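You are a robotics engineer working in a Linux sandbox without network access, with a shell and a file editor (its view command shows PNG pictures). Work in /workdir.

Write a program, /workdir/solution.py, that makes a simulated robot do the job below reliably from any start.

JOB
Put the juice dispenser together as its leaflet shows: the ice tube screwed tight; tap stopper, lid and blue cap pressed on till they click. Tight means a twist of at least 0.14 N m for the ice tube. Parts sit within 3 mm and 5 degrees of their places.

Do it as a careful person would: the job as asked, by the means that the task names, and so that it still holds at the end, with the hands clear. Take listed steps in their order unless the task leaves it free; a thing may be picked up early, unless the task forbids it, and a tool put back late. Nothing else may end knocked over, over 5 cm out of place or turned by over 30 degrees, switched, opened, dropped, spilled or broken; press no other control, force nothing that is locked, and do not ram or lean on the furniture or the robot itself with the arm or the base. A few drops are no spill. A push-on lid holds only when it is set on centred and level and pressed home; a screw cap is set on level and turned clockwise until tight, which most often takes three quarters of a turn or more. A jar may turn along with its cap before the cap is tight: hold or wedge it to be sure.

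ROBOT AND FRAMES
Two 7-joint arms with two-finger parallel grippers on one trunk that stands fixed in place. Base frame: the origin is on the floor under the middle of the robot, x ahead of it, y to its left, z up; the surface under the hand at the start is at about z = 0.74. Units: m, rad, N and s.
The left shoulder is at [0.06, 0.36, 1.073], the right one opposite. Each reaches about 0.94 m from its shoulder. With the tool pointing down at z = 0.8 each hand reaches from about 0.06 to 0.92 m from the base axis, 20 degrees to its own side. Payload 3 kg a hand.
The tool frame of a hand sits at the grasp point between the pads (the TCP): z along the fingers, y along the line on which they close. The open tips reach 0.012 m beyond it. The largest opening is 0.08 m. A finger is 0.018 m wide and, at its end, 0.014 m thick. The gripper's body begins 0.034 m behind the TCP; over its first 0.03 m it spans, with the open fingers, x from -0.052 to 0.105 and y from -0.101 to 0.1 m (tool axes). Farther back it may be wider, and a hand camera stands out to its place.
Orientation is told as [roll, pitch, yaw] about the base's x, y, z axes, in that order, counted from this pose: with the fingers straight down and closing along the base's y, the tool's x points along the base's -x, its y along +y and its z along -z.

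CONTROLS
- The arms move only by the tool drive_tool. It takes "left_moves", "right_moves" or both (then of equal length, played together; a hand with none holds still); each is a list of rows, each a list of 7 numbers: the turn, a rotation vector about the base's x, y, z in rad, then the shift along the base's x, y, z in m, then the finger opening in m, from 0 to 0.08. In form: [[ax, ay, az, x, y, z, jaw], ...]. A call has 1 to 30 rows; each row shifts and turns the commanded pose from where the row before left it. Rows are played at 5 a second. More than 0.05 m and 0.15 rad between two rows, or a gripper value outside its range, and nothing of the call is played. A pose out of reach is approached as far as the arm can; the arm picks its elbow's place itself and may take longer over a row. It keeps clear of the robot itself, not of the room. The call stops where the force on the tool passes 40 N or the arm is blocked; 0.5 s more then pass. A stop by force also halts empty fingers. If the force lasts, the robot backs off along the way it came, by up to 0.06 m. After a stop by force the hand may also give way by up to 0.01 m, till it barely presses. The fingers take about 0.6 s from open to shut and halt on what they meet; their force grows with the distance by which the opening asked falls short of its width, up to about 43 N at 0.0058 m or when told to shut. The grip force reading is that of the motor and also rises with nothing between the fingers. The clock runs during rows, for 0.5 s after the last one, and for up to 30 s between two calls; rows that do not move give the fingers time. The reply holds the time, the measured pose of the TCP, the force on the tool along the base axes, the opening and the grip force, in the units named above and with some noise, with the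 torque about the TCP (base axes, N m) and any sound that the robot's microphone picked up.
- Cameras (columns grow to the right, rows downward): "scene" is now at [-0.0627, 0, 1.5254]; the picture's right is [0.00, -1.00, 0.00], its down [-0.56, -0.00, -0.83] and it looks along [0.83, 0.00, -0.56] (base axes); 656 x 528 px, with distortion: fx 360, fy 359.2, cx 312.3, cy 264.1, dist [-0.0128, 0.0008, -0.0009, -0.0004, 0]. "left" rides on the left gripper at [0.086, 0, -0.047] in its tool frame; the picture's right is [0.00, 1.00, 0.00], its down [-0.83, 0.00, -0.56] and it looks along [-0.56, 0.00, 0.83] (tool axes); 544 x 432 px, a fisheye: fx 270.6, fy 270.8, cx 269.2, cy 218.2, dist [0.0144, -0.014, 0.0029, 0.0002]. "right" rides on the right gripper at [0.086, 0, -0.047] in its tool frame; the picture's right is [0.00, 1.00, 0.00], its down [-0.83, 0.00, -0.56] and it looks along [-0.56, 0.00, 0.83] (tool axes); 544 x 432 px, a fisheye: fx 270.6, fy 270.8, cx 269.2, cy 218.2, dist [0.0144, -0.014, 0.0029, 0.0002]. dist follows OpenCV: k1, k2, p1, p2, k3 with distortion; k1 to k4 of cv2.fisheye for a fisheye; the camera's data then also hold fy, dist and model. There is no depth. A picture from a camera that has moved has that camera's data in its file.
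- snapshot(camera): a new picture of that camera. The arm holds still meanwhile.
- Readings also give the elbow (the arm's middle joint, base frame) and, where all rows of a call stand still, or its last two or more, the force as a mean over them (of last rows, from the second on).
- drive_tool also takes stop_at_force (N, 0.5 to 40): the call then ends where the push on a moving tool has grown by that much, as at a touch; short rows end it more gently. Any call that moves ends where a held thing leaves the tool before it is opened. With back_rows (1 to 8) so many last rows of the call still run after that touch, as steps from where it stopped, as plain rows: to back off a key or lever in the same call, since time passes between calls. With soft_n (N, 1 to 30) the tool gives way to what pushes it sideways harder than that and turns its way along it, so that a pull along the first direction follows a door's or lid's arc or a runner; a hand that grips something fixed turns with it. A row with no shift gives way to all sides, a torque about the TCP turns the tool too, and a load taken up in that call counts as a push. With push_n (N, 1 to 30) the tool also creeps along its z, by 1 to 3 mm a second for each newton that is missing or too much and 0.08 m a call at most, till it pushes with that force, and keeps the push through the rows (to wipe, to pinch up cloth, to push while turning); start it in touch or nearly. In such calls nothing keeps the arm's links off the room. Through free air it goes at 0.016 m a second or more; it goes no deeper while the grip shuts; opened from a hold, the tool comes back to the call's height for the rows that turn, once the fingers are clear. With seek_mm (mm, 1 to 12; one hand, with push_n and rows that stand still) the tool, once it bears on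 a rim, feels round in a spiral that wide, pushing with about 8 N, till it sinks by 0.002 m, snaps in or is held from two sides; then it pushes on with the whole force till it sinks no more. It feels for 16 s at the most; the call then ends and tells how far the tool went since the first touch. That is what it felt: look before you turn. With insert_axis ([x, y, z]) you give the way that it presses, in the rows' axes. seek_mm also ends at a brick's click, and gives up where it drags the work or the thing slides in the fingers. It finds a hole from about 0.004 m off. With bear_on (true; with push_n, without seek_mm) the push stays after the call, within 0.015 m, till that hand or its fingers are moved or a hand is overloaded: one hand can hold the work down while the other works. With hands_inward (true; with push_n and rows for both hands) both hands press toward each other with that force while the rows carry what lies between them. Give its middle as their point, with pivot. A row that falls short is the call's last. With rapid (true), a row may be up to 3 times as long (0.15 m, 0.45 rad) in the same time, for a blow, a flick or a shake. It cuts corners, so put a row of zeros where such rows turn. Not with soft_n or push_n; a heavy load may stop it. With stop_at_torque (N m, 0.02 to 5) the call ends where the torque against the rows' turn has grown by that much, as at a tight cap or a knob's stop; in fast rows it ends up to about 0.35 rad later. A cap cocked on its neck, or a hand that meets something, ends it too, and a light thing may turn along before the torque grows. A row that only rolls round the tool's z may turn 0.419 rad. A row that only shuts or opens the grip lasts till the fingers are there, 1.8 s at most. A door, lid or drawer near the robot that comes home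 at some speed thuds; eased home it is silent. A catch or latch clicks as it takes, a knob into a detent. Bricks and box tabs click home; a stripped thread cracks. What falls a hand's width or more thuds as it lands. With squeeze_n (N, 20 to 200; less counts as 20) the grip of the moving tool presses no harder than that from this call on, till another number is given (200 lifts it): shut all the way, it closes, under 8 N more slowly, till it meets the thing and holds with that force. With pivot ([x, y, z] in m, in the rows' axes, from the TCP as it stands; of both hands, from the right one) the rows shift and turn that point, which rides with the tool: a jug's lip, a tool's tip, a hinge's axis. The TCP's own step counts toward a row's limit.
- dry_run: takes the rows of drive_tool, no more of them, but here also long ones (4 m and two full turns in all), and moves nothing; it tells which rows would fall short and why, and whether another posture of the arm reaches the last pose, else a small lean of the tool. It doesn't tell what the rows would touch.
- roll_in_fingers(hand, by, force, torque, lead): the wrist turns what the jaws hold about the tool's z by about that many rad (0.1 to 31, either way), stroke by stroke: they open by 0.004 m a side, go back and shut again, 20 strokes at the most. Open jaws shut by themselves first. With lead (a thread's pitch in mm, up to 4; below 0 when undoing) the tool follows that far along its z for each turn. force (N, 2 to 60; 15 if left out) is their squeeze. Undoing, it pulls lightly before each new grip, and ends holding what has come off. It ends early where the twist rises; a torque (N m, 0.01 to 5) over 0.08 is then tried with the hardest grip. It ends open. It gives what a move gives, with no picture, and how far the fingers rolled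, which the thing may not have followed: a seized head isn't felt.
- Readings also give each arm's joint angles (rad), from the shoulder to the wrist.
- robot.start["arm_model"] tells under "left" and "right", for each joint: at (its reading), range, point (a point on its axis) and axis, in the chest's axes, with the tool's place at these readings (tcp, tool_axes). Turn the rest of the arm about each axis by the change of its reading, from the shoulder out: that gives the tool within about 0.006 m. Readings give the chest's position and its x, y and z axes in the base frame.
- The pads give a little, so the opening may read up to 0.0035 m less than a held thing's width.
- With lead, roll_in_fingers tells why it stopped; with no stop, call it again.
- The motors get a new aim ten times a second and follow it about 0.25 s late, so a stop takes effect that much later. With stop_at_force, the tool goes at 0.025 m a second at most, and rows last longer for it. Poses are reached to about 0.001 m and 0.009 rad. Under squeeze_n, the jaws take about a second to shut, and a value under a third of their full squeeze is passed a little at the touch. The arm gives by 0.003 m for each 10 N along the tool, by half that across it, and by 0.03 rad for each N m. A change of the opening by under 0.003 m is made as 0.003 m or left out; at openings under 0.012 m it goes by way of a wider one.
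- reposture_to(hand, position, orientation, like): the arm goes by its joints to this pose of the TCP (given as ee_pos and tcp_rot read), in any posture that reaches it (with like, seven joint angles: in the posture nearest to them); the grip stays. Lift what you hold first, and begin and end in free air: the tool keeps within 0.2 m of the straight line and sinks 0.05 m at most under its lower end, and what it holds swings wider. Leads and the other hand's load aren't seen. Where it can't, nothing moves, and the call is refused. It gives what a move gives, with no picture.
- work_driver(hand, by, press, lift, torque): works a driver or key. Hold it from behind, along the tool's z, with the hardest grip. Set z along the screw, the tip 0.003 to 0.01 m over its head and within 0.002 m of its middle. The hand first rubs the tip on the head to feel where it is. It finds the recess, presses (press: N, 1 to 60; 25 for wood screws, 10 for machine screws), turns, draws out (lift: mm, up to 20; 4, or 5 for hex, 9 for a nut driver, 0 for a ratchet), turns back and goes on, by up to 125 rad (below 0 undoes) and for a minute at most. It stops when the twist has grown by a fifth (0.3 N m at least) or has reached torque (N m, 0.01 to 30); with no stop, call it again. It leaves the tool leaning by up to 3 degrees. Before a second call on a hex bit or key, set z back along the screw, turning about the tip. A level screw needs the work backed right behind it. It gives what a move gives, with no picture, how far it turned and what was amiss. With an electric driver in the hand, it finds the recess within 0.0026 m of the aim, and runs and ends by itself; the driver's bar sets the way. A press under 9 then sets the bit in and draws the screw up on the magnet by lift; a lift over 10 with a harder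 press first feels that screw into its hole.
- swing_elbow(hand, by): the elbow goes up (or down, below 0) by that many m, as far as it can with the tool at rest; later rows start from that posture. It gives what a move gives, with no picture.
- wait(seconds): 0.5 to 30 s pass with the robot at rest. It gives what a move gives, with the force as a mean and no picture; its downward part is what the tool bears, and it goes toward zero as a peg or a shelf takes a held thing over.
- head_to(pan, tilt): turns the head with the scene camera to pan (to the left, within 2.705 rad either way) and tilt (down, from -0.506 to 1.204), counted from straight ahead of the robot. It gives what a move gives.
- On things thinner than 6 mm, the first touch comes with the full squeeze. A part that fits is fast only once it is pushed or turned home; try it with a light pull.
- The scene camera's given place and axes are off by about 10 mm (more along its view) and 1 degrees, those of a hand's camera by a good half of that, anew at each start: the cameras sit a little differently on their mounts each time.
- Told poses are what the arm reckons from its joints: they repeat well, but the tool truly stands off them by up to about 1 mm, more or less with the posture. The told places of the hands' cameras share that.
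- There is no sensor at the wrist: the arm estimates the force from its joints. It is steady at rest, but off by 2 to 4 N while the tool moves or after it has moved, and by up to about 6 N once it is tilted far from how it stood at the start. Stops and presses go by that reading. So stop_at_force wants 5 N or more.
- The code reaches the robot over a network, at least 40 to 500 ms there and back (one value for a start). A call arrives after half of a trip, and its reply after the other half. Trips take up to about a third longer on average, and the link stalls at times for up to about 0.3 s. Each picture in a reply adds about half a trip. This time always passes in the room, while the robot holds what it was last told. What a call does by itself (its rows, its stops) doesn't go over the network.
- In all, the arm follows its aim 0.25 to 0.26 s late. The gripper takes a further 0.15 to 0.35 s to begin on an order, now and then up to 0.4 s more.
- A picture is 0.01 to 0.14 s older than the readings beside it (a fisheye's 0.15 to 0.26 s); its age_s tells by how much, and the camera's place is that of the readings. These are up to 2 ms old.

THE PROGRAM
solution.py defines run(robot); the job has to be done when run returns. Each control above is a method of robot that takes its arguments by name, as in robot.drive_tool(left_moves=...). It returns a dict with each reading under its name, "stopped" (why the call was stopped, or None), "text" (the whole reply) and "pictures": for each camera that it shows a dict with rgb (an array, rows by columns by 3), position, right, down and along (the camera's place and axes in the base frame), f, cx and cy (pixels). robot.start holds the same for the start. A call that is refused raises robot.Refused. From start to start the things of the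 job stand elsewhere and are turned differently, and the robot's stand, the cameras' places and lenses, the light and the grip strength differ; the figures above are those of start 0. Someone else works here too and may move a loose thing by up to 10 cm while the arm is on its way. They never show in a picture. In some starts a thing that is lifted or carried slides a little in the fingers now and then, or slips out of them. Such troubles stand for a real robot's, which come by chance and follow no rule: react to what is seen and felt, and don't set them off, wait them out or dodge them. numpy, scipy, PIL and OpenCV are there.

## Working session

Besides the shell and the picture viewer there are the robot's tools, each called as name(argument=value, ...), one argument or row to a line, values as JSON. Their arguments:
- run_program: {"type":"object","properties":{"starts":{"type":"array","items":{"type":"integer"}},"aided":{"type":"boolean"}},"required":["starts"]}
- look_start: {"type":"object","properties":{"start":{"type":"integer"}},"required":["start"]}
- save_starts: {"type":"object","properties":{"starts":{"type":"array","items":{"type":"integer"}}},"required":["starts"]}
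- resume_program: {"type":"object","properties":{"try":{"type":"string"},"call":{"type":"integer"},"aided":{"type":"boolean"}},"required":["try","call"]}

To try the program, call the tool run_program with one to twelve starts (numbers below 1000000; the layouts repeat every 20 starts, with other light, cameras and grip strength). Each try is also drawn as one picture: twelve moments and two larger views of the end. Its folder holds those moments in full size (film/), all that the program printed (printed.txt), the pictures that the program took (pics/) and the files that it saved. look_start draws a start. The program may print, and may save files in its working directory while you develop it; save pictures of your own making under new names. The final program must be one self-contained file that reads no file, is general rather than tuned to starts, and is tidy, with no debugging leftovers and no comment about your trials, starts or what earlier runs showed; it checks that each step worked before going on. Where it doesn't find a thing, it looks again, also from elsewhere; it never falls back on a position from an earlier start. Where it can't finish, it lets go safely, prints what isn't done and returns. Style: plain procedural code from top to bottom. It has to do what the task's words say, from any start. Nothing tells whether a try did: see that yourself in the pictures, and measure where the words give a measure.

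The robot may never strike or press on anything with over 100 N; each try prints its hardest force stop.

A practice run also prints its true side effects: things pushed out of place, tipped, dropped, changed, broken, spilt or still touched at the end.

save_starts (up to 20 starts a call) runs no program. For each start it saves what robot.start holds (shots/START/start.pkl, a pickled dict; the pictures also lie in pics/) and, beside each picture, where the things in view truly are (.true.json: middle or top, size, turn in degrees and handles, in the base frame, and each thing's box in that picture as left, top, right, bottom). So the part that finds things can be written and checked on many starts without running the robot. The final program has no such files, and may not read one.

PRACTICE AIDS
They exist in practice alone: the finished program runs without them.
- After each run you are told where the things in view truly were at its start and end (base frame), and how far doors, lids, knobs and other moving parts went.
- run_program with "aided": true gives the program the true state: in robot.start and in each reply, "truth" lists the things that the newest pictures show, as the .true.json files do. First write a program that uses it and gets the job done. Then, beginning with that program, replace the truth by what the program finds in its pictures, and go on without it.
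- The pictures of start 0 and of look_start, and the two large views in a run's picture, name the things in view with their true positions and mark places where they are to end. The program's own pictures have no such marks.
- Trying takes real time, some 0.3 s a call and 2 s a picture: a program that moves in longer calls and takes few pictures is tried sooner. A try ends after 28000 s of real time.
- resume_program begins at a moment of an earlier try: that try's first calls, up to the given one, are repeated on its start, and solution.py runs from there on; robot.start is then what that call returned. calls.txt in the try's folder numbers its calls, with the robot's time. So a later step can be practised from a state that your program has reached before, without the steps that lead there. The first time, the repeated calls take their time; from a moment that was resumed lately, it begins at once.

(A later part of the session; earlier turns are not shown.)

View /workdir/runs/002_start1/pics/000_scene.png

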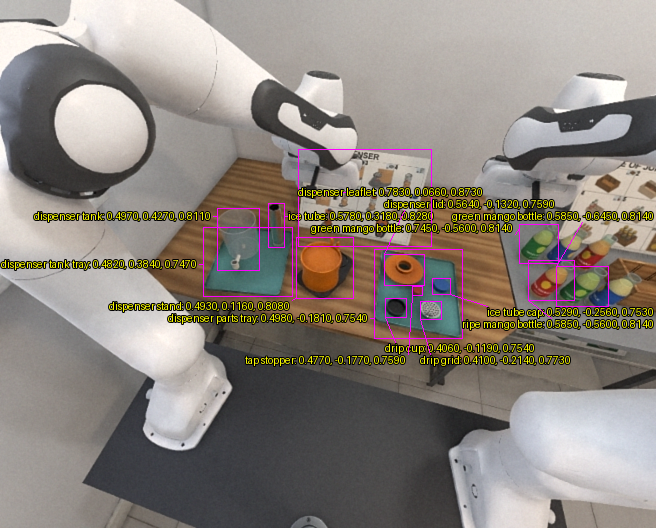

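```bash
cd /workdir; mkdir -p dev; cat > dev/tab.py <<'E'
import json,pickle,numpy as np
from PIL import Image
for s in range(20):
    T={}
    for c in ['scene','left','right']:
        for t in json.load(open(f'shots/{s}/pics/000_{c}.true.json'))['things']: T[t['name']]=t
    d=pickle.load(open(f'shots/{s}/start.pkl','rb'))
    print('---',s,d['left_ee_pos'],d['right_ee_pos'],d['head pan, tilt'],d['pictures']['scene']['position'], d['chest position'])
    for n,t in T.items():
        if 'mango' in n or 'bottle' in n: continue
        print('  ',n,t['centre'],t['size'],t['yaw'],t['tilt'],t['foot_top_z'],t.get('handles',''))
E
python3 dev/tab.py; cat > dev/sheet.py <<'E'
from PIL import Image
for k in range(4):
    im=Image.new('RGB',(656*3,528*2))
    for i in range(5):
        s=k*5+i
        im.paste(Image.open(f'shots/{s}/pics/000_scene.png'),((i%3)*656,(i//3)*528))
    im.save(f'dev/sheet{k}.png')
E
python3 dev/sheet.py
```

```text
--- 0 [0.5609, 0.1818, 1.0249] [0.6472, -0.2272, 1.1217] [0.0, 0.588] [-0.0627  0.      1.5254] [-0.0001, 0.0002, 1.0729]
   dispenser stand [0.761, 0.157, 0.808] [0.132, 0.202, 0.137] 82.0 0 [0.74, 0.877] 
   drip cup [0.653, -0.084, 0.754] [0.058, 0.058, 0.02] -92.0 0 [0.744, 0.764] 
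   drip grid [0.652, -0.179, 0.773] [0.058, 0.058, 0.011] -92.0 0 [0.768, 0.779] 
   dispenser tank [0.757, 0.461, 0.811] [0.124, 0.17, 0.135] -91.0 0 [0.744, 0.879] [[0.779, 0.4, 0.871]]
   tap stopper [0.721, -0.146, 0.759] [0.028, 0.028, 0.031] -92.0 0 [0.744, 0.775] 
   ice tube [0.818, 0.339, 0.828] [0.04, 0.04, 0.168] -91.0 0 [0.744, 0.912] 
   dispenser lid [0.81, -0.106, 0.759] [0.13, 0.13, 0.03] -92.0 0 [0.744, 0.774] [[0.81, -0.106, 0.768]]
   ice tube cap [0.768, -0.228, 0.753] [0.05, 0.05, 0.018] -92.0 0 [0.744, 0.762] 
   dispenser parts tray [0.74, -0.152, 0.754] [0.25, 0.29, 0.028] -92.0 0 [0.74, 0.768] 
   dispenser tank tray [0.735, 0.421, 0.747] [0.25, 0.29, 0.014] -91.0 0 [0.74, 0.754] 
--- 1 [0.5452, 0.162, 1.0237] [0.559, -0.3102, 1.0597] [0.253, 0.871] [-0.08    0.0218  1.4987] [-0.0, -0.0002, 1.073]
   dispenser stand [0.493, 0.116, 0.808] [0.132, 0.202, 0.137] 63.0 0 [0.74, 0.877] 
   drip cup [0.406, -0.119, 0.754] [0.058, 0.058, 0.02] -89.0 0 [0.744, 0.764] 
   drip grid [0.41, -0.214, 0.773] [0.058, 0.058, 0.011] -89.0 0 [0.768, 0.779] 
   dispenser tank [0.497, 0.427, 0.811] [0.124, 0.17, 0.135] -81.0 0 [0.744, 0.879] [[0.529, 0.371, 0.871]]
   tap stopper [0.477, -0.177, 0.759] [0.028, 0.028, 0.031] -89.0 0 [0.744, 0.775] 
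   ice tube [0.578, 0.318, 0.828] [0.04, 0.04, 0.168] -81.0 0 [0.744, 0.912] 
   dispenser lid [0.564, -0.132, 0.759] [0.13, 0.13, 0.03] -89.0 0 [0.744, 0.774] [[0.564, -0.132, 0.768]]
   ice tube cap [0.529, -0.256, 0.753] [0.05, 0.05, 0.018] -89.0 0 [0.744, 0.762] 
   dispenser leaflet [0.783, 0.066, 0.873] [0.42, 0.193, 0.265] -89.0 0 [0.74, 1.005] 
   dispenser parts tray [0.498, -0.181, 0.754] [0.25, 0.29, 0.028] -89.0 0 [0.74, 0.768] 
   dispenser tank tray [0.482, 0.384, 0.747] [0.25, 0.29, 0.014] -81.0 0 [0.74, 0.754] 
--- 2 [0.6666, 0.1697, 1.0929] [0.4811, -0.311, 1.0755] [0.113, 0.934] [-0.082   0.0093  1.4934] [0.0001, 0.0, 1.073]
   dispenser stand [0.403, 0.067, 0.808] [0.132, 0.202, 0.137] -60.0 0 [0.74, 0.877] 
   drip cup [0.354, -0.133, 0.754] [0.058, 0.058, 0.02] -90.0 0 [0.744, 0.764] 
   drip grid [0.356, -0.228, 0.773] [0.058, 0.058, 0.011] -90.0 0 [0.768, 0.779] 
   dispenser tank [0.465, 0.379, 0.811] [0.124, 0.17, 0.135] -92.0 0 [0.744, 0.879] [[0.485, 0.318, 0.871]]
   tap stopper [0.424, -0.192, 0.759] [0.028, 0.028, 0.031] -90.0 0 [0.744, 0.775] 
   ice tube [0.523, 0.256, 0.828] [0.04, 0.04, 0.168] -92.0 0 [0.744, 0.912] 
   dispenser lid [0.512, -0.149, 0.759] [0.13, 0.13, 0.03] -90.0 0 [0.744, 0.774] [[0.512, -0.149, 0.768]]
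   ice tube cap [0.474, -0.272, 0.753] [0.05, 0.05, 0.018] -90.0 0 [0.744, 0.762] 
   dispenser leaflet [0.743, 0.042, 0.873] [0.42, 0.193, 0.265] -83.0 0 [0.74, 1.005] 
   dispenser parts tray [0.444, -0.197, 0.754] [0.25, 0.29, 0.028] -90.0 0 [0.74, 0.768] 
--- 3 [0.5832, 0.2958, 1.1314] [0.4821, -0.2126, 1.118] [0.258, 0.845] [-0.0785  0.0226  1.501 ] [0.0, 0.0002, 1.0729]
   dispenser stand [0.58, 0.116, 0.808] [0.132, 0.202, 0.137] -90.0 0 [0.74, 0.877] 
   drip cup [0.447, -0.052, 0.754] [0.058, 0.058, 0.02] -85.0 0 [0.744, 0.764] 
   drip grid [0.457, -0.146, 0.773] [0.058, 0.058, 0.011] -85.0 0 [0.768, 0.779] 
   dispenser tank [0.552, 0.469, 0.811] [0.124, 0.17, 0.135] -88.0 0 [0.744, 0.879] [[0.577, 0.409, 0.871]]
   tap stopper [0.522, -0.106, 0.759] [0.028, 0.028, 0.031] -85.0 0 [0.744, 0.775] 
   ice tube [0.618, 0.351, 0.828] [0.04, 0.04, 0.168] -88.0 0 [0.744, 0.912] 
   dispenser lid [0.606, -0.055, 0.759] [0.13, 0.13, 0.03] -85.0 0 [0.744, 0.774] [[0.606, -0.055, 0.768]]
   ice tube cap [0.579, -0.181, 0.753] [0.05, 0.05, 0.018] -85.0 0 [0.744, 0.762] 
   dispenser parts tray [0.542, -0.109, 0.754] [0.25, 0.29, 0.028] -85.0 0 [0.74, 0.768] 
   dispenser tank tray [0.531, 0.428, 0.747] [0.25, 0.29, 0.014] -88.0 0 [0.74, 0.754] 
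   dispenser leaflet [0.849, 0.141, 0.873] [0.42, 0.193, 0.265] -81.0 0 [0.74, 1.005] 
--- 4 [0.5859, 0.1436, 1.0259] [0.5427, -0.3927, 1.0306] [0.166, 0.895] [-0.0799  0.014   1.4967] [0.0001, 0.0, 1.0729]
   dispenser stand [0.445, 0.05, 0.808] [0.132, 0.202, 0.137] 64.0 0 [0.74, 0.877] 
   drip cup [0.403, -0.154, 0.754] [0.058, 0.058, 0.02] -92.0 0 [0.744, 0.764] 
   drip grid [0.403, -0.249, 0.773] [0.058, 0.058, 0.011] -92.0 0 [0.768, 0.779] 
   dispenser tank [0.522, 0.366, 0.811] [0.124, 0.17, 0.135] -92.0 0 [0.744, 0.879] [[0.543, 0.305, 0.871]]
   tap stopper [0.472, -0.216, 0.759] [0.028, 0.028, 0.031] -92.0 0 [0.744, 0.775] 
   ice tube [0.581, 0.244, 0.828] [0.04, 0.04, 0.168] -92.0 0 [0.744, 0.912] 
   dispenser lid [0.561, -0.176, 0.759] [0.13, 0.13, 0.03] -92.0 0 [0.744, 0.774] [[0.561, -0.176, 0.768]]
   ice tube cap [0.519, -0.298, 0.753] [0.05, 0.05, 0.018] -92.0 0 [0.744, 0.762] 
   dispenser leaflet [0.771, 0.14, 0.873] [0.42, 0.193, 0.265] -92.0 0 [0.74, 1.005] 
   dispenser parts tray [0.492, -0.222, 0.754] [0.25, 0.29, 0.028] -92.0 0 [0.74, 0.768] 
   dispenser tank tray [0.499, 0.327, 0.747] [0.25, 0.29, 0.014] -92.0 0 [0.74, 0.754] 
--- 5 [0.4662, 0.3066, 1.1033] [0.637, -0.0923, 1.1228] [0.463, 0.908] [-0.0885  0.0377  1.4956] [0.0001, 0.0, 1.0731]
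   dispenser stand [0.413, 0.262, 0.808] [0.132, 0.202, 0.137] 140.0 0 [0.74, 0.877] 
   drip cup [0.35, 0.055, 0.754] [0.058, 0.058, 0.02] -92.0 0 [0.744, 0.764] 
   drip grid [0.349, -0.04, 0.773] [0.058, 0.058, 0.011] -92.0 0 [0.768, 0.779] 
   dispenser tank [0.454, 0.586, 0.811] [0.124, 0.17, 0.135] -96.0 0 [0.744, 0.879] [[0.471, 0.524, 0.871]]
   tap stopper [0.419, -0.007, 0.759] [0.028, 0.028, 0.031] -92.0 0 [0.744, 0.775] 
   ice tube [0.505, 0.46, 0.828] [0.04, 0.04, 0.168] -96.0 0 [0.744, 0.912] 
   dispenser lid [0.508, 0.033, 0.759] [0.13, 0.13, 0.03] -92.0 0 [0.744, 0.774] [[0.508, 0.033, 0.768]]
   ice tube cap [0.466, -0.089, 0.753] [0.05, 0.05, 0.018] -92.0 0 [0.744, 0.762] 
   dispenser leaflet [0.729, 0.25, 0.873] [0.42, 0.193, 0.265] -93.0 0 [0.74, 1.005] 
   dispenser tank tray [0.428, 0.548, 0.747] [0.25, 0.29, 0.014] -96.0 0 [0.74, 0.754] 
   dispenser parts tray [0.438, -0.013, 0.754] [0.25, 0.29, 0.028] -92.0 0 [0.74, 0.768] 
--- 6 [0.5452, 0.121, 1.085] [0.5794, -0.3652, 1.0613] [0.129, 0.899] [-0.0797  0.011   1.4964] [0.0, -0.0, 1.0731]
   dispenser stand [0.438, 0.098, 0.808] [0.132, 0.202, 0.137] -109.0 0 [0.74, 0.877] 
   drip cup [0.405, -0.097, 0.754] [0.058, 0.058, 0.02] -90.0 0 [0.744, 0.764] 
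   drip grid [0.406, -0.192, 0.773] [0.058, 0.058, 0.011] -90.0 0 [0.768, 0.779] 
   dispenser tank [0.519, 0.394, 0.811] [0.124, 0.17, 0.135] -93.0 0 [0.744, 0.879] [[0.539, 0.333, 0.871]]
   tap stopper [0.474, -0.158, 0.759] [0.028, 0.028, 0.031] -90.0 0 [0.744, 0.775] 
   ice tube [0.575, 0.271, 0.828] [0.04, 0.04, 0.168] -93.0 0 [0.744, 0.912] 
   dispenser lid [0.562, -0.115, 0.759] [0.13, 0.13, 0.03] -90.0 0 [0.744, 0.774] [[0.562, -0.115, 0.768]]
   ice tube cap [0.524, -0.238, 0.753] [0.05, 0.05, 0.018] -90.0 0 [0.744, 0.762] 
   dispenser leaflet [0.774, 0.058, 0.873] [0.42, 0.193, 0.265] -90.0 0 [0.74, 1.005] 
   dispenser parts tray [0.494, -0.163, 0.754] [0.25, 0.29, 0.028] -90.0 0 [0.74, 0.768] 
   dispenser tank tray [0.495, 0.355, 0.747] [0.25, 0.29, 0.014] -93.0 0 [0.74, 0.754] 
--- 7 [0.5041, 0.2735, 1.0717] [0.5855, -0.1673, 1.1252] [0.215, 0.902] [-0.0812  0.0181  1.496 ] [-0.0001, -0.0, 1.0731]
   dispenser stand [0.462, 0.162, 0.808] [0.132, 0.202, 0.137] -93.0 0 [0.74, 0.877] 
   drip cup [0.358, -0.021, 0.754] [0.058, 0.058, 0.02] -90.0 0 [0.744, 0.764] 
   drip grid [0.36, -0.116, 0.773] [0.058, 0.058, 0.011] -90.0 0 [0.768, 0.779] 
   dispenser tank [0.468, 0.435, 0.811] [0.124, 0.17, 0.135] -93.0 0 [0.744, 0.879] [[0.488, 0.373, 0.871]]
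   tap stopper [0.428, -0.081, 0.759] [0.028, 0.028, 0.031] -90.0 0 [0.744, 0.775] 
   ice tube [0.525, 0.312, 0.828] [0.04, 0.04, 0.168] -93.0 0 [0.744, 0.912] 
   dispenser lid [0.516, -0.038, 0.759] [0.13, 0.13, 0.03] -90.0 0 [0.744, 0.774] [[0.516, -0.038, 0.768]]
   ice tube cap [0.478, -0.161, 0.753] [0.05, 0.05, 0.018] -90.0 0 [0.744, 0.762] 
   dispenser tank tray [0.444, 0.396, 0.747] [0.25, 0.29, 0.014] -93.0 0 [0.74, 0.754] 
   dispenser leaflet [0.74, 0.129, 0.873] [0.42, 0.193, 0.265] -99.0 0 [0.74, 1.005] 
   dispenser parts tray [0.448, -0.086, 0.754] [0.25, 0.29, 0.028] -90.0 0 [0.74, 0.768] 
--- 8 [0.6146, 0.1603, 1.0971] [0.5267, -0.2567, 1.046] [0.131, 0.752] [-0.071   0.0123  1.5094] [-0.0002, 0.0001, 1.0729]
   dispenser stand [0.681, 0.126, 0.808] [0.132, 0.202, 0.137] -78.0 0 [0.74, 0.877] 
   drip cup [0.605, -0.085, 0.754] [0.058, 0.058, 0.02] -90.0 0 [0.744, 0.764] 
   drip grid [0.607, -0.18, 0.773] [0.058, 0.058, 0.011] -90.0 0 [0.768, 0.779] 
   dispenser tank [0.719, 0.435, 0.811] [0.124, 0.17, 0.135] -90.0 0 [0.744, 0.879] [[0.742, 0.375, 0.871]]
   tap stopper [0.675, -0.145, 0.759] [0.028, 0.028, 0.031] -90.0 0 [0.744, 0.775] 
   ice tube [0.782, 0.315, 0.828] [0.04, 0.04, 0.168] -90.0 0 [0.744, 0.912] 
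   dispenser lid [0.763, -0.102, 0.759] [0.13, 0.13, 0.03] -90.0 0 [0.744, 0.774] [[0.763, -0.102, 0.768]]
   ice tube cap [0.725, -0.225, 0.753] [0.05, 0.05, 0.018] -90.0 0 [0.744, 0.762] 
   dispenser parts tray [0.695, -0.15, 0.754] [0.25, 0.29, 0.028] -90.0 0 [0.74, 0.768] 
   dispenser tank tray [0.697, 0.395, 0.747] [0.25, 0.29, 0.014] -90.0 0 [0.74, 0.754] 
--- 9 [0.6003, 0.2712, 1.0418] [0.5347, -0.207, 1.0949] [0.222, 0.86] [-0.0787  0.0192  1.4997] [0.0, 0.0001, 1.073]
   dispenser stand [0.46, 0.165, 0.808] [0.132, 0.202, 0.137] 88.0 0 [0.74, 0.877] 
   drip cup [0.41, -0.039, 0.754] [0.058, 0.058, 0.02] -94.0 0 [0.744, 0.764] 
   drip grid [0.406, -0.134, 0.773] [0.058, 0.058, 0.011] -94.0 0 [0.768, 0.779] 
   dispenser tank [0.501, 0.484, 0.811] [0.124, 0.17, 0.135] -86.0 0 [0.744, 0.879] [[0.528, 0.426, 0.871]]
   tap stopper [0.476, -0.104, 0.759] [0.028, 0.028, 0.031] -94.0 0 [0.744, 0.775] 
   ice tube [0.572, 0.368, 0.828] [0.04, 0.04, 0.168] -86.0 0 [0.744, 0.912] 
   dispenser lid [0.566, -0.066, 0.759] [0.13, 0.13, 0.03] -94.0 0 [0.744, 0.774] [[0.566, -0.066, 0.768]]
   ice tube cap [0.521, -0.187, 0.753] [0.05, 0.05, 0.018] -94.0 0 [0.744, 0.762] 
   dispenser leaflet [0.798, 0.166, 0.873] [0.42, 0.193, 0.265] -94.0 0 [0.74, 1.005] 
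   dispenser tank tray [0.482, 0.443, 0.747] [0.25, 0.29, 0.014] -86.0 0 [0.74, 0.754] 
   dispenser parts tray [0.495, -0.11, 0.754] [0.25, 0.29, 0.028] -94.0 0 [0.74, 0.768] 
--- 10 [0.513, 0.4256, 1.1078] [0.4803, -0.0674, 1.0423] [0.358, 0.892] [-0.084   0.0299  1.4969] [0.0002, 0.0, 1.0732]
   dispenser stand [0.394, 0.263, 0.808] [0.132, 0.202, 0.137] -54.0 0 [0.74, 0.877] 
   drip cup [0.348, 0.045, 0.754] [0.058, 0.058, 0.02] -92.0 0 [0.744, 0.764] 
   drip grid [0.347, -0.05, 0.773] [0.058, 0.058, 0.011] -92.0 0 [0.768, 0.779] 
   dispenser tank [0.466, 0.567, 0.811] [0.124, 0.17, 0.135] -94.0 0 [0.744, 0.879] [[0.485, 0.506, 0.871]]
   tap stopper [0.416, -0.018, 0.759] [0.028, 0.028, 0.031] -92.0 0 [0.744, 0.775] 
   ice tube [0.521, 0.443, 0.828] [0.04, 0.04, 0.168] -94.0 0 [0.744, 0.912] 
   dispenser lid [0.506, 0.022, 0.759] [0.13, 0.13, 0.03] -92.0 0 [0.744, 0.774] [[0.506, 0.022, 0.768]]
   ice tube cap [0.463, -0.099, 0.753] [0.05, 0.05, 0.018] -92.0 0 [0.744, 0.762] 
   dispenser parts tray [0.436, -0.023, 0.754] [0.25, 0.29, 0.028] -92.0 0 [0.74, 0.768] 
   dispenser tank tray [0.442, 0.529, 0.747] [0.25, 0.29, 0.014] -94.0 0 [0.74, 0.754] 
   dispenser leaflet [0.745, 0.233, 0.873] [0.42, 0.193, 0.265] -83.0 0 [0.74, 1.005] 
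--- 11 [0.6111, 0.2551, 1.0265] [0.53, -0.1788, 1.0929] [0.293, 0.894] [-0.0823  0.0247  1.4968] [0.0001, -0.0002, 1.073]
   dispenser stand [0.461, 0.173, 0.808] [0.132, 0.202, 0.137] 78.0 0 [0.74, 0.877] 
   drip cup [0.356, -0.069, 0.754] [0.058, 0.058, 0.02] -89.0 0 [0.744, 0.764] 
   drip grid [0.36, -0.164, 0.773] [0.058, 0.058, 0.011] -89.0 0 [0.768, 0.779] 
   dispenser tank [0.474, 0.526, 0.811] [0.124, 0.17, 0.135] -90.0 0 [0.744, 0.879] [[0.498, 0.466, 0.871]]
   tap stopper [0.428, -0.127, 0.759] [0.028, 0.028, 0.031] -89.0 0 [0.744, 0.775] 
   ice tube [0.538, 0.406, 0.828] [0.04, 0.04, 0.168] -90.0 0 [0.744, 0.912] 
   dispenser lid [0.515, -0.082, 0.759] [0.13, 0.13, 0.03] -89.0 0 [0.744, 0.774] [[0.515, -0.082, 0.768]]
   ice tube cap [0.479, -0.206, 0.753] [0.05, 0.05, 0.018] -89.0 0 [0.744, 0.762] 
   dispenser leaflet [0.73, 0.114, 0.873] [0.42, 0.193, 0.265] -90.0 0 [0.74, 1.005] 
   dispenser parts tray [0.448, -0.132, 0.754] [0.25, 0.29, 0.028] -89.0 0 [0.74, 0.768] 
   dispenser tank tray [0.453, 0.486, 0.747] [0.25, 0.29, 0.014] -90.0 0 [0.74, 0.754] 
--- 12 [0.5951, 0.2233, 1.1095] [0.5515, -0.1844, 1.0817] [0.353, 0.972] [-0.089   0.0275  1.4904] [0.0001, 0.0001, 1.0729]
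   dispenser stand [0.507, 0.165, 0.808] [0.132, 0.202, 0.137] 169.0 0 [0.74, 0.877] 
   drip cup [0.357, -0.045, 0.754] [0.058, 0.058, 0.02] -88.0 0 [0.744, 0.764] 
   drip grid [0.362, -0.14, 0.773] [0.058, 0.058, 0.011] -88.0 0 [0.768, 0.779] 
   dispenser tank [0.448, 0.466, 0.811] [0.124, 0.17, 0.135] -87.0 0 [0.744, 0.879] [[0.474, 0.407, 0.871]]
   tap stopper [0.429, -0.103, 0.759] [0.028, 0.028, 0.031] -88.0 0 [0.744, 0.775] 
   ice tube [0.517, 0.349, 0.828] [0.04, 0.04, 0.168] -87.0 0 [0.744, 0.912] 
   dispenser lid [0.516, -0.057, 0.759] [0.13, 0.13, 0.03] -88.0 0 [0.744, 0.774] [[0.516, -0.057, 0.768]]
   ice tube cap [0.481, -0.181, 0.753] [0.05, 0.05, 0.018] -88.0 0 [0.744, 0.762] 
   dispenser leaflet [0.754, 0.196, 0.873] [0.42, 0.193, 0.265] -95.0 0 [0.74, 1.005] 
   dispenser parts tray [0.449, -0.107, 0.754] [0.25, 0.29, 0.028] -88.0 0 [0.74, 0.768] 
--- 13 [0.5382, 0.2337, 1.0962] [0.6232, -0.1854, 1.124] [0.326, 0.829] [-0.0792  0.0286  1.5024] [-0.0, 0.0, 1.0731]
   dispenser stand [0.57, 0.211, 0.808] [0.132, 0.202, 0.137] -95.0 0 [0.74, 0.877] 
   drip cup [0.459, -0.013, 0.754] [0.058, 0.058, 0.02] -94.0 0 [0.744, 0.764] 
   drip grid [0.454, -0.108, 0.773] [0.058, 0.058, 0.011] -94.0 0 [0.768, 0.779] 
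   dispenser tank [0.562, 0.562, 0.811] [0.124, 0.17, 0.135] -86.0 0 [0.744, 0.879] [[0.589, 0.504, 0.871]]
   tap stopper [0.524, -0.078, 0.759] [0.028, 0.028, 0.031] -94.0 0 [0.744, 0.775] 
   ice tube [0.633, 0.447, 0.828] [0.04, 0.04, 0.168] -86.0 0 [0.744, 0.912] 
   dispenser lid [0.615, -0.041, 0.759] [0.13, 0.13, 0.03] -94.0 0 [0.744, 0.774] [[0.615, -0.041, 0.768]]
   ice tube cap [0.569, -0.161, 0.753] [0.05, 0.05, 0.018] -94.0 0 [0.744, 0.762] 
   dispenser parts tray [0.544, -0.084, 0.754] [0.25, 0.29, 0.028] -94.0 0 [0.74, 0.768] 
   dispenser leaflet [0.859, 0.205, 0.873] [0.42, 0.193, 0.265] -84.0 0 [0.74, 1.005] 
--- 14 [0.5652, 0.3134, 1.035] [0.5047, -0.1699, 1.1052] [0.379, 0.894] [-0.0848  0.0315  1.4967] [0.0, -0.0001, 1.0732]
   dispenser stand [0.409, 0.215, 0.808] [0.132, 0.202, 0.137] 41.0 0 [0.74, 0.877] 
   drip cup [0.355, 0.015, 0.754] [0.058, 0.058, 0.02] -90.0 0 [0.744, 0.764] 
   drip grid [0.357, -0.08, 0.773] [0.058, 0.058, 0.011] -90.0 0 [0.768, 0.779] 
   dispenser tank [0.467, 0.52, 0.811] [0.124, 0.17, 0.135] -90.0 0 [0.744, 0.879] [[0.49, 0.46, 0.871]]
   tap stopper [0.425, -0.045, 0.759] [0.028, 0.028, 0.031] -90.0 0 [0.744, 0.775] 
   ice tube [0.53, 0.4, 0.828] [0.04, 0.04, 0.168] -90.0 0 [0.744, 0.912] 
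   dispenser lid [0.513, -0.002, 0.759] [0.13, 0.13, 0.03] -90.0 0 [0.744, 0.774] [[0.513, -0.002, 0.768]]
   ice tube cap [0.475, -0.125, 0.753] [0.05, 0.05, 0.018] -90.0 0 [0.744, 0.762] 
   dispenser leaflet [0.742, 0.268, 0.873] [0.42, 0.193, 0.265] -83.0 0 [0.74, 1.005] 
   dispenser tank tray [0.445, 0.48, 0.747] [0.25, 0.29, 0.014] -90.0 0 [0.74, 0.754] 
   dispenser parts tray [0.445, -0.05, 0.754] [0.25, 0.29, 0.028] -90.0 0 [0.74, 0.768] 
--- 15 [0.4652, 0.2543, 1.1188] [0.6646, -0.1757, 1.0327] [0.246, 0.813] [-0.0714  0.0232  1.4985] [0.0002, 0.0001, 1.0731]
   dispenser stand [0.528, 0.205, 0.808] [0.132, 0.202, 0.137] -129.0 0 [0.74, 0.877] 
   drip cup [0.402, 0.009, 0.754] [0.058, 0.058, 0.02] -92.0 0 [0.744, 0.764] 
   drip grid [0.4, -0.086, 0.773] [0.058, 0.058, 0.011] -92.0 0 [0.768, 0.779] 
   dispenser tank [0.488, 0.54, 0.811] [0.124, 0.17, 0.135] -88.0 0 [0.744, 0.879] [[0.514, 0.48, 0.871]]
   tap stopper [0.469, -0.053, 0.759] [0.028, 0.028, 0.031] -92.0 0 [0.744, 0.775] 
   ice tube [0.556, 0.422, 0.828] [0.04, 0.04, 0.168] -88.0 0 [0.744, 0.912] 
   dispenser lid [0.559, -0.014, 0.759] [0.13, 0.13, 0.03] -92.0 0 [0.744, 0.774] [[0.559, -0.014, 0.768]]
   ice tube cap [0.516, -0.135, 0.753] [0.05, 0.05, 0.018] -92.0 0 [0.744, 0.762] 
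   dispenser parts tray [0.489, -0.059, 0.754] [0.25, 0.29, 0.028] -92.0 0 [0.74, 0.768] 
   dispenser leaflet [0.799, 0.185, 0.873] [0.42, 0.193, 0.265] -90.0 0 [0.74, 1.005] 
   dispenser tank tray [0.468, 0.499, 0.747] [0.25, 0.29, 0.014] -88.0 0 [0.74, 0.754] 
--- 16 [0.5472, 0.2114, 1.0327] [0.5745, -0.2413, 1.0833] [0.243, 0.887] [-0.0808  0.0206  1.4973] [0.0, -0.0001, 1.0731]
   dispenser stand [0.498, 0.131, 0.808] [0.132, 0.202, 0.137] 65.0 0 [0.74, 0.877] 
   drip cup [0.407, -0.089, 0.754] [0.058, 0.058, 0.02] -90.0 0 [0.744, 0.764] 
   drip grid [0.409, -0.184, 0.773] [0.058, 0.058, 0.011] -90.0 0 [0.768, 0.779] 
   dispenser tank [0.497, 0.436, 0.811] [0.124, 0.17, 0.135] -90.0 0 [0.744, 0.879] [[0.52, 0.376, 0.871]]
   tap stopper [0.477, -0.149, 0.759] [0.028, 0.028, 0.031] -90.0 0 [0.744, 0.775] 
   ice tube [0.56, 0.316, 0.828] [0.04, 0.04, 0.168] -90.0 0 [0.744, 0.912] 
   dispenser lid [0.565, -0.106, 0.759] [0.13, 0.13, 0.03] -90.0 0 [0.744, 0.774] [[0.565, -0.106, 0.768]]
   ice tube cap [0.527, -0.229, 0.753] [0.05, 0.05, 0.018] -90.0 0 [0.744, 0.762] 
   dispenser leaflet [0.801, 0.078, 0.873] [0.42, 0.193, 0.265] -95.0 0 [0.74, 1.005] 
   dispenser tank tray [0.475, 0.397, 0.747] [0.25, 0.29, 0.014] -90.0 0 [0.74, 0.754] 
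   dispenser parts tray [0.497, -0.154, 0.754] [0.25, 0.29, 0.028] -90.0 0 [0.74, 0.768] 
--- 17 [0.6359, 0.1766, 1.0635] [0.4534, -0.2698, 1.1027] [0.162, 0.853] [-0.0772  0.0143  1.5003] [-0.0002, 0.0001, 1.0731]
   dispenser stand [0.575, 0.114, 0.808] [0.132, 0.202, 0.137] 163.0 0 [0.74, 0.877] 
   drip cup [0.45, -0.117, 0.754] [0.058, 0.058, 0.02] -89.0 0 [0.744, 0.764] 
   drip grid [0.454, -0.212, 0.773] [0.058, 0.058, 0.011] -89.0 0 [0.768, 0.779] 
   dispenser tank [0.559, 0.445, 0.811] [0.124, 0.17, 0.135] -93.0 0 [0.744, 0.879] [[0.579, 0.384, 0.871]]
   tap stopper [0.521, -0.176, 0.759] [0.028, 0.028, 0.031] -89.0 0 [0.744, 0.775] 
   ice tube [0.617, 0.322, 0.828] [0.04, 0.04, 0.168] -93.0 0 [0.744, 0.912] 
   dispenser lid [0.608, -0.13, 0.759] [0.13, 0.13, 0.03] -89.0 0 [0.744, 0.774] [[0.608, -0.13, 0.768]]
   ice tube cap [0.573, -0.254, 0.753] [0.05, 0.05, 0.018] -89.0 0 [0.744, 0.762] 
   dispenser leaflet [0.828, 0.037, 0.873] [0.42, 0.193, 0.265] -86.0 0 [0.74, 1.005] 
   dispenser parts tray [0.542, -0.18, 0.754] [0.25, 0.29, 0.028] -89.0 0 [0.74, 0.768] 
   dispenser tank tray [0.535, 0.406, 0.747] [0.25, 0.29, 0.014] -93.0 0 [0.74, 0.754] 
--- 18 [0.4498, 0.2574, 1.0548] [0.6071, -0.2584, 1.0992] [0.286, 0.888] [-0.0817  0.0241  1.4973] [-0.0001, -0.0, 1.073]
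   dispenser stand [0.449, 0.167, 0.808] [0.132, 0.202, 0.137] 110.0 0 [0.74, 0.877] 
   drip cup [0.402, -0.011, 0.754] [0.058, 0.058, 0.02] -89.0 0 [0.744, 0.764] 
   drip grid [0.405, -0.106, 0.773] [0.058, 0.058, 0.011] -89.0 0 [0.768, 0.779] 
   dispenser tank [0.505, 0.465, 0.811] [0.124, 0.17, 0.135] -93.0 0 [0.744, 0.879] [[0.526, 0.404, 0.871]]
   tap stopper [0.473, -0.07, 0.759] [0.028, 0.028, 0.031] -89.0 0 [0.744, 0.775] 
   ice tube [0.563, 0.342, 0.828] [0.04, 0.04, 0.168] -93.0 0 [0.744, 0.912] 
   dispenser lid [0.56, -0.025, 0.759] [0.13, 0.13, 0.03] -89.0 0 [0.744, 0.774] [[0.56, -0.025, 0.768]]
   ice tube cap [0.524, -0.149, 0.753] [0.05, 0.05, 0.018] -89.0 0 [0.744, 0.762] 
   dispenser tank tray [0.482, 0.426, 0.747] [0.25, 0.29, 0.014] -93.0 0 [0.74, 0.754] 
   dispenser leaflet [0.786, 0.178, 0.873] [0.42, 0.193, 0.265] -84.0 0 [0.74, 1.005] 
   dispenser parts tray [0.493, -0.074, 0.754] [0.25, 0.29, 0.028] -89.0 0 [0.74, 0.768] 
--- 19 [0.6081, 0.2319, 1.0599] [0.5227, -0.1775, 1.0284] [0.319, 0.859] [-0.0809  0.0275  1.4998] [-0.0001, -0.0002, 1.0733]
   dispenser stand [0.474, 0.158, 0.808] [0.132, 0.202, 0.137] 140.0 0 [0.74, 0.877] 
   drip cup [0.456, -0.04, 0.754] [0.058, 0.058, 0.02] -89.0 0 [0.744, 0.764] 
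   drip grid [0.459, -0.135, 0.773] [0.058, 0.058, 0.011] -89.0 0 [0.768, 0.779] 
   dispenser tank [0.552, 0.511, 0.811] [0.124, 0.17, 0.135] -90.0 0 [0.744, 0.879] [[0.575, 0.451, 0.871]]
   tap stopper [0.526, -0.099, 0.759] [0.028, 0.028, 0.031] -89.0 0 [0.744, 0.775] 
   ice tube [0.616, 0.391, 0.828] [0.04, 0.04, 0.168] -90.0 0 [0.744, 0.912] 
   dispenser lid [0.614, -0.055, 0.759] [0.13, 0.13, 0.03] -89.0 0 [0.744, 0.774] [[0.614, -0.055, 0.768]]
   ice tube cap [0.577, -0.179, 0.753] [0.05, 0.05, 0.018] -89.0 0 [0.744, 0.762] 
   dispenser parts tray [0.546, -0.104, 0.754] [0.25, 0.29, 0.028] -89.0 0 [0.74, 0.768] 
   dispenser leaflet [0.838, 0.09, 0.873] [0.42, 0.193, 0.265] -87.0 0 [0.74, 1.005] 
   dispenser tank tray [0.53, 0.471, 0.747] [0.25, 0.29, 0.014] -90.0 0 [0.74, 0.754] 
```

View /workdir/dev/sheet0.png

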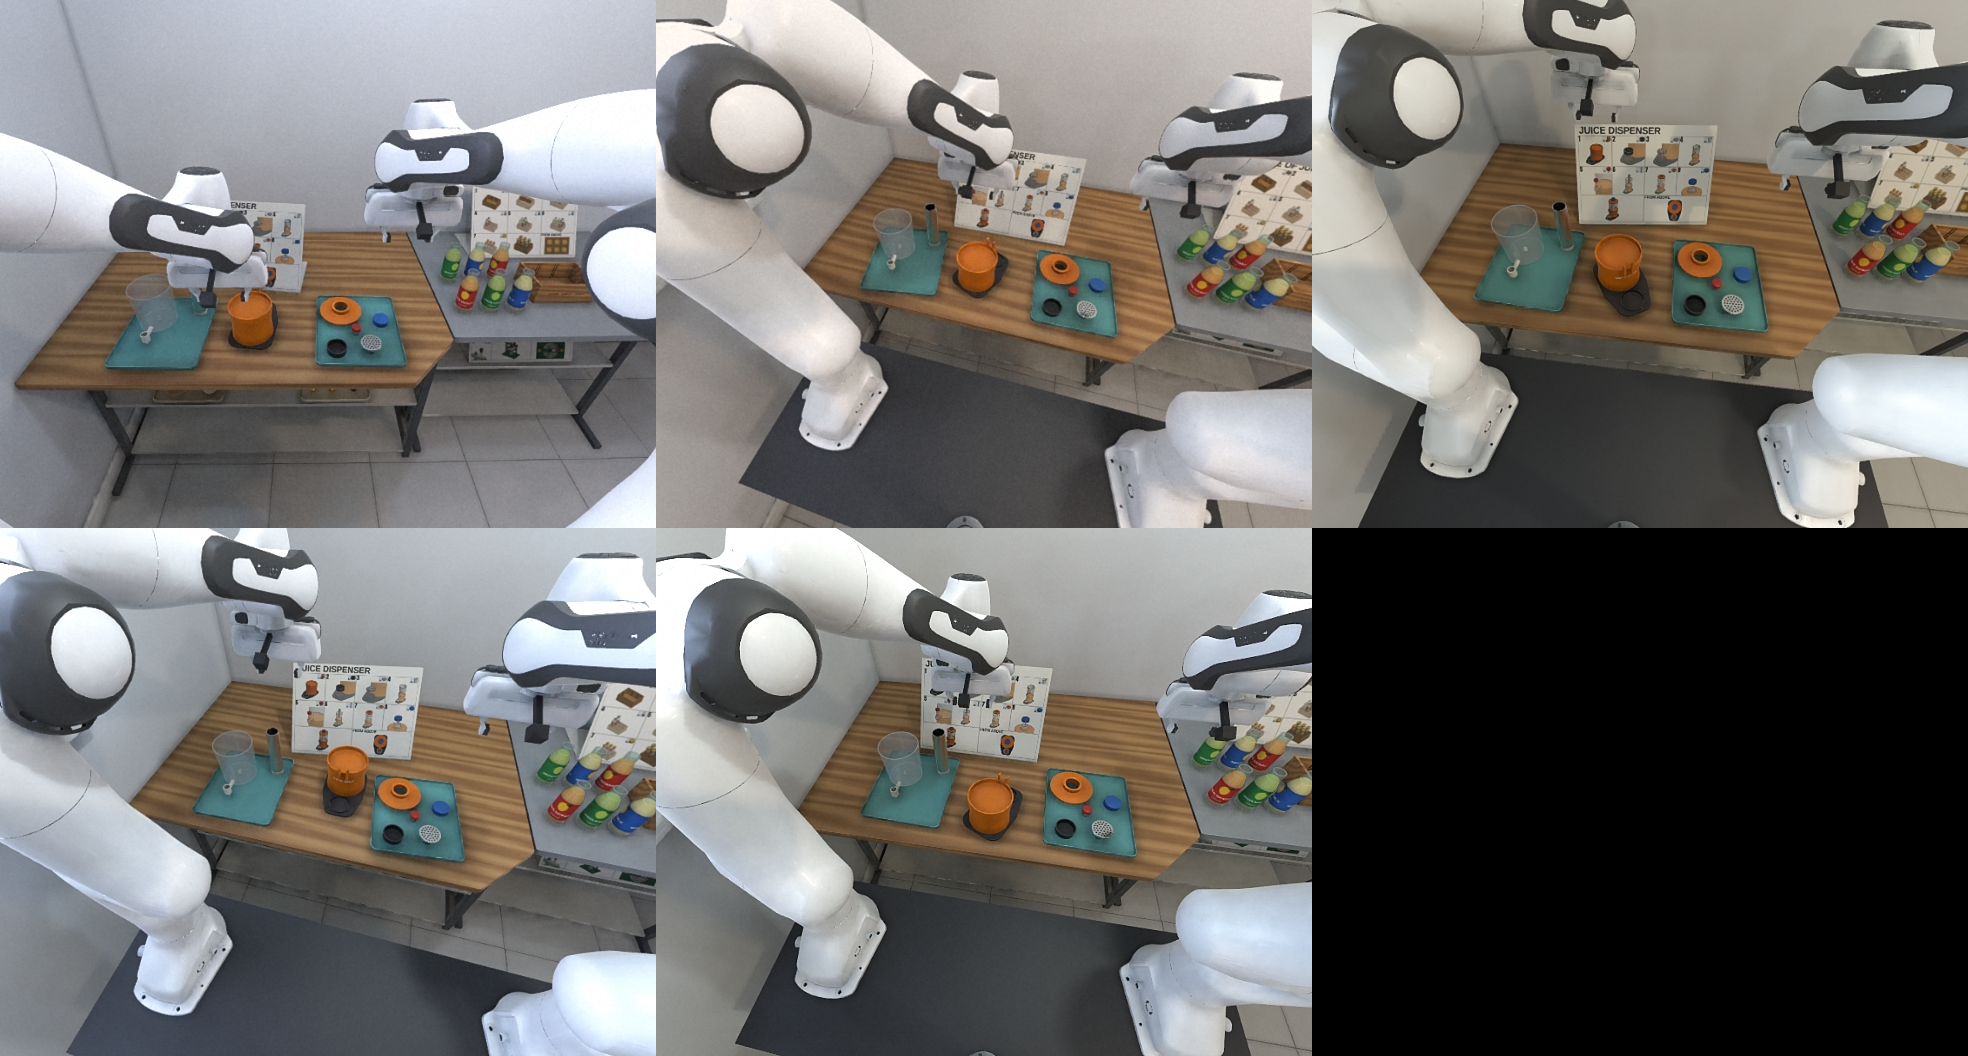

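```bash
cd /workdir; cat > dev/base.py <<'E'
import numpy as np, cv2, json, pickle
from scipy.spatial.transform import Rotation as Rot
R0 = np.diag([-1.0, 1.0, -1.0])
CAM_P = np.array([0.086, 0, -0.047])
S = {}
def rot_of(rpy): return Rot.from_euler('xyz', rpy).as_matrix() @ R0
def rpy_of(R): return Rot.from_matrix(R @ R0.T).as_euler('xyz')
def pose(h):
    r = S['last']
    return np.array(r[h + '_ee_pos']), rot_of(r[h + '_tcp_rot'])
def upd(r):
    S['last'] = {**S.get('last', {}), **r}
    return r
def rows_to(h, p, R, jaw, step=0.045, turn=0.14):
    p0, Ra = pose(h)
    rv = Rot.from_matrix(R @ Ra.T).as_rotvec()
    d = np.asarray(p) - p0
    n = int(max(1, np.ceil(np.linalg.norm(d) / step), np.ceil(np.linalg.norm(rv) / turn)))
    return [[*map(float, rv / n), *map(float, d / n), float(jaw)]] * n
def go(robot, h, p, R, jaw=0.08, **kw):
    rows = rows_to(h, p, R, jaw)
    while rows:
        r = upd(robot.drive_tool(**{h + '_moves': rows[:30]}, **kw))
        rows = rows[30:]
        if r['stopped']: print('STOPPED', r['stopped']); break
    return r
def cam_pose(target, dist, yaw, elev):
    """tool pose so that the camera looks at target from dist, heading yaw, elev = angle below horizontal"""
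    pitch = -(np.pi / 2 - elev - np.radians(34.3))
    R = rot_of([0, pitch, yaw])
    al = R @ np.array([-0.563, 0, 0.826])
    c = np.asarray(target) - dist * al
    return c - R @ CAM_P, R
def truth(name):
    return S['T'][name]
def note(r):
    for t in r.get('truth', []) if isinstance(r.get('truth', []), list) else r['truth']['things']:
        S.setdefault('T', {})[t['name']] = t
E
cat dev/base.py > solution.py; cat >> solution.py <<'E'
def run(robot):
    upd(robot.start); print(robot.start.get('truth')); note(robot.start)
    print([a for a in dir(robot) if not a.startswith('_')])
    L = np.array([0.74,0.129,0.873])
    r = go(robot,'right',[0.45,-0.4,1.1],R0)
    print(r['text']); print(r.keys()); print(r['pictures'].keys())
    yaw=np.radians(-9)
    ey=np.array([-np.sin(yaw),np.cos(yaw),0]); ex=np.array([np.cos(yaw),np.sin(yaw),0])
    p,R=cam_pose(L-0.03*ex+[0,0,0.02],0.27,yaw,np.radians(30))
    r=go(robot,'left',p,R); print(r['text'])
    r=robot.snapshot(camera='left'); print(r['text'])
    for dy in (0.14,0.05,-0.05,-0.14):
        p,R=cam_pose(L-0.03*ex+dy*ey+[0,0,0.04],0.17,yaw,np.radians(30))
        r=go(robot,'left',p,R); print(r['left_ee_pos'],p)
        r=robot.snapshot(camera='left')
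E
```

```text
(no output)
```

run_program(
  starts=[7],
  aided=true,
)

```text
start 7: the program ran to its end; ended at 11 s after 11 calls; force stops 0; side effects: none; picture: runs/003_start7/film.png
truly, at the start (base frame, m): dispenser stand middle [0.462, 0.162, 0.808], turned -93.0 degrees; drip cup middle [0.358, -0.021, 0.754], turned -90.0 degrees; drip grid middle [0.36, -0.116, 0.773], turned -90.0 degrees; dispenser tank middle [0.468, 0.435, 0.811], turned -93.0 degrees; tap stopper middle [0.428, -0.081, 0.759], turned -90.0 degrees; ice tube middle [0.525, 0.312, 0.828], turned -93.0 degrees; dispenser lid middle [0.516, -0.038, 0.759], turned -90.0 degrees; ice tube cap middle [0.478, -0.161, 0.753], turned -90.0 degrees; dispenser tank tray middle [0.444, 0.396, 0.747], turned -93.0 degrees; dispenser leaflet middle [0.74, 0.129, 0.873], turned -99.0 degrees; dispenser parts tray middle [0.448, -0.086, 0.754], turned -90.0 degrees
truly, at the end (base frame, m): dispenser stand middle [0.462, 0.162, 0.808], turned -93.0 degrees; drip cup middle [0.358, -0.021, 0.754], turned -90.0 degrees; drip grid middle [0.36, -0.116, 0.773], turned -90.0 degrees; dispenser tank middle [0.468, 0.435, 0.811], turned -93.0 degrees; tap stopper middle [0.428, -0.081, 0.759], turned -90.0 degrees; ice tube middle [0.525, 0.312, 0.828], turned -93.0 degrees; dispenser lid middle [0.516, -0.038, 0.759], turned -90.0 degrees; ice tube cap middle [0.478, -0.161, 0.753], turned -90.0 degrees; dispenser leaflet middle [0.74, 0.129, 0.873], turned -99.0 degrees; ripe mango bottle middle [0.535, -0.51, 0.814], turned -40.0 degrees; dispenser parts tray middle [0.448, -0.086, 0.754], turned -90.0 degrees; green mango bottle middle [0.535, -0.595, 0.814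], turned -15.0 degrees; green mango bottle middle [0.695, -0.51, 0.814], turned 10.0 degrees; mango milk bottle middle [0.535, -0.68, 0.814], turned 60.0 degrees; mango milk bottle middle [0.695, -0.595, 0.814], turned 35.0 degrees
74, 1.005]}, {'name': 'dispenser parts tray', 'centre': [0.448, -0.086, 0.754], 'size': [0.25, 0.29, 0.028], 'yaw': -90.0, 'tilt': 0, 'foot_top_z': [0.74, 0.768]}]
['Refused', 'start']
clock: 2.0
left_ee_pos: [0.5042, 0.2737, 1.0716]
left_tcp_rot: [0.0, 0.0, 0.0]
left_wrist_force: [1.0, -0.9, 0.8]
left_moment: [0.1, 0.06, 0.01]
left_opening: 0.08
left_grip_force: 0.0
left_joint angles: [0.082, -0.284, 0.105, 2.379, 0.033, 1.049, 0.166]
left_elbow: [0.0492, 0.352, 1.3992]
right_ee_pos: [0.4493, -0.4001, 1.0995]
right_tcp_rot: [0.004, -0.002, 0.002]
right_wrist_force: [-0.1, -1.5, -0.7]
right_moment: [0.23, 0.16, -0.08]
right_opening: 0.08
right_grip_force: 0.0
right_joint angles: [0.08, -0.513, -0.166, 2.501, -0.086, 1.148, -0.03]
right_elbow: [-0.023, -0.3801, 1.3878]
right joints allow a turn about the tool's z of: [3.142, -4.538]
chest position: [-0.0, 0.0001, 1.0731]
chest axes: [[1.0, -0.0001, -0.0001], [0.0001, 1.0, -0.0001], [0.0001, 0.0001, 1.0]]
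head pan, tilt: [0.215, 0.902]
dict_keys(['stopped', 'text', 'clock', 'left_ee_pos', 'left_tcp_rot', 'left_wrist_force', 'left_moment', 'left_opening', 'left_grip_force', 'left_joint angles', 'left_elbow', 'right_ee_pos', 'right_tcp_rot', 'right_wrist_force', 'right_moment', 'right_opening', 'right_grip_force', 'right_joint angles', 'right_elbow', "right joints allow a turn about the tool's z of", 'chest position', 'chest axes', 'head pan, tilt', 'truth', 'pictures'])
dict_keys([])
clock: 3.5
left_ee_pos: [0.5761, 0.1541, 1.023]
left_tcp_rot: [0.005, -0.441, -0.155]
left_wrist_force: [-1.2, -1.2, 2.2]
left_moment: [0.23, 0.23, 0.04]
left_opening: 0.08
left_grip_force: 0.0
left_joint angles: [0.106, -0.061, 0.271, 2.426, -0.244, 0.353, 0.438]
left_elbow: [0.1169, 0.3319, 1.3932]
right_ee_pos: [0.4495, -0.3997, 1.0997]
right_tcp_rot: [0.0, 0.0, 0.0]
right_wrist_force: [1.1, -2.8, -1.2]
right_moment: [0.11, 0.14, -0.03]
right_opening: 0.08
right_grip_force: 0.0
right_joint angles: [0.08, -0.511, -0.162, 2.499, -0.087, 1.15, -0.028]
right_elbow: [-0.022, -0.38, 1.388]
left joints allow a turn about the tool's z of: [4.014, -1.571]
chest position: [-0.0002, 0.0001, 1.0731]
chest axes: [[1.0, 0.0, 0.0], [0.0, 1.0, -0.0001], [0.0, 0.0001, 1.0]]
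head pan, tilt: [0.215, 0.902]
taken
[0.6835, 0.2809, 0.9931] [0.68361478 0.27967566 0.99296779]
[0.6704, 0.1914, 0.993] [0.66953568 0.19078371 0.99296779]
[0.6534, 0.0916, 0.9926] [0.65389223 0.09201487 0.99296779]
[0.64, 0.0023, 0.9928] [0.63981313 0.00312292 0.99296779]
```

```bash
cd /workdir; ls -R runs/003_start7 | head -60; cat runs/003_start7/calls.txt
```

```text
runs/003_start7:
calls.txt
film
film.png
pics
printed.txt
solution.py

runs/003_start7/film:
00_0s.png
01_0s.png
02_6s.png
03_6s.png
04_6s.png
05_6s.png
06_11s.png
07_11s.png
08_11s.png
09_11s.png
10_11s.png
11_11s.png

runs/003_start7/pics:
000_left.json
000_left.png
000_right.json
000_right.png
000_scene.json
000_scene.png
003_left.json
003_left.png
006_left.json
006_left.png
008_left.json
008_left.png
010_left.json
010_left.png
013_left.json
013_left.png
1 2.0 s drive_tool
2 3.5 s drive_tool
3 3.7 s snapshot
4 5.6 s drive_tool
5 5.7 s snapshot
6 8.0 s drive_tool
7 8.2 s snapshot
8 9.6 s drive_tool
9 9.8 s snapshot
10 11.1 s drive_tool
11 11.3 s snapshot
```

```bash
cd /workdir; cat > dev/view.py <<'E'
import sys, cv2, numpy as np
# usage: view.py out scale cols files...   (hand pictures are turned upright)
out, sc, cols = sys.argv[1], float(sys.argv[2]), int(sys.argv[3])
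ims=[]
for f in sys.argv[4:]:
    crop=None
    if ':' in f: f,c=f.split(':'); crop=list(map(int,c.split(',')))
    im=cv2.imread(f)
    if crop: im=im[crop[1]:crop[3],crop[0]:crop[2]]
    if 'left' in f or 'right' in f: im=im[::-1,::-1]
    im=cv2.resize(im,None,fx=sc,fy=sc,interpolation=cv2.INTER_CUBIC)
    cv2.putText(im,f.split('/')[-1],(5,15),0,0.5,(0,255,255),1)
    ims.append(im)
h=max(i.shape[0] for i in ims); w=max(i.shape[1] for i in ims)
rows=(len(ims)+cols-1)//cols
o=np.zeros((rows*h,cols*w,3),np.uint8)
for k,i in enumerate(ims): o[k//cols*h:k//cols*h+i.shape[0],k%cols*w:k%cols*w+i.shape[1]]=i
cv2.imwrite(out,o)
E
P=runs/003_start7/pics; python3 dev/view.py dev/a.png 3 1 $P/003_left.png;  python3 dev/view.py dev/b.png 1.8 2 $P/006_left.png $P/008_left.png $P/010_left.png $P/013_left.png
```

```text
(no output)
```

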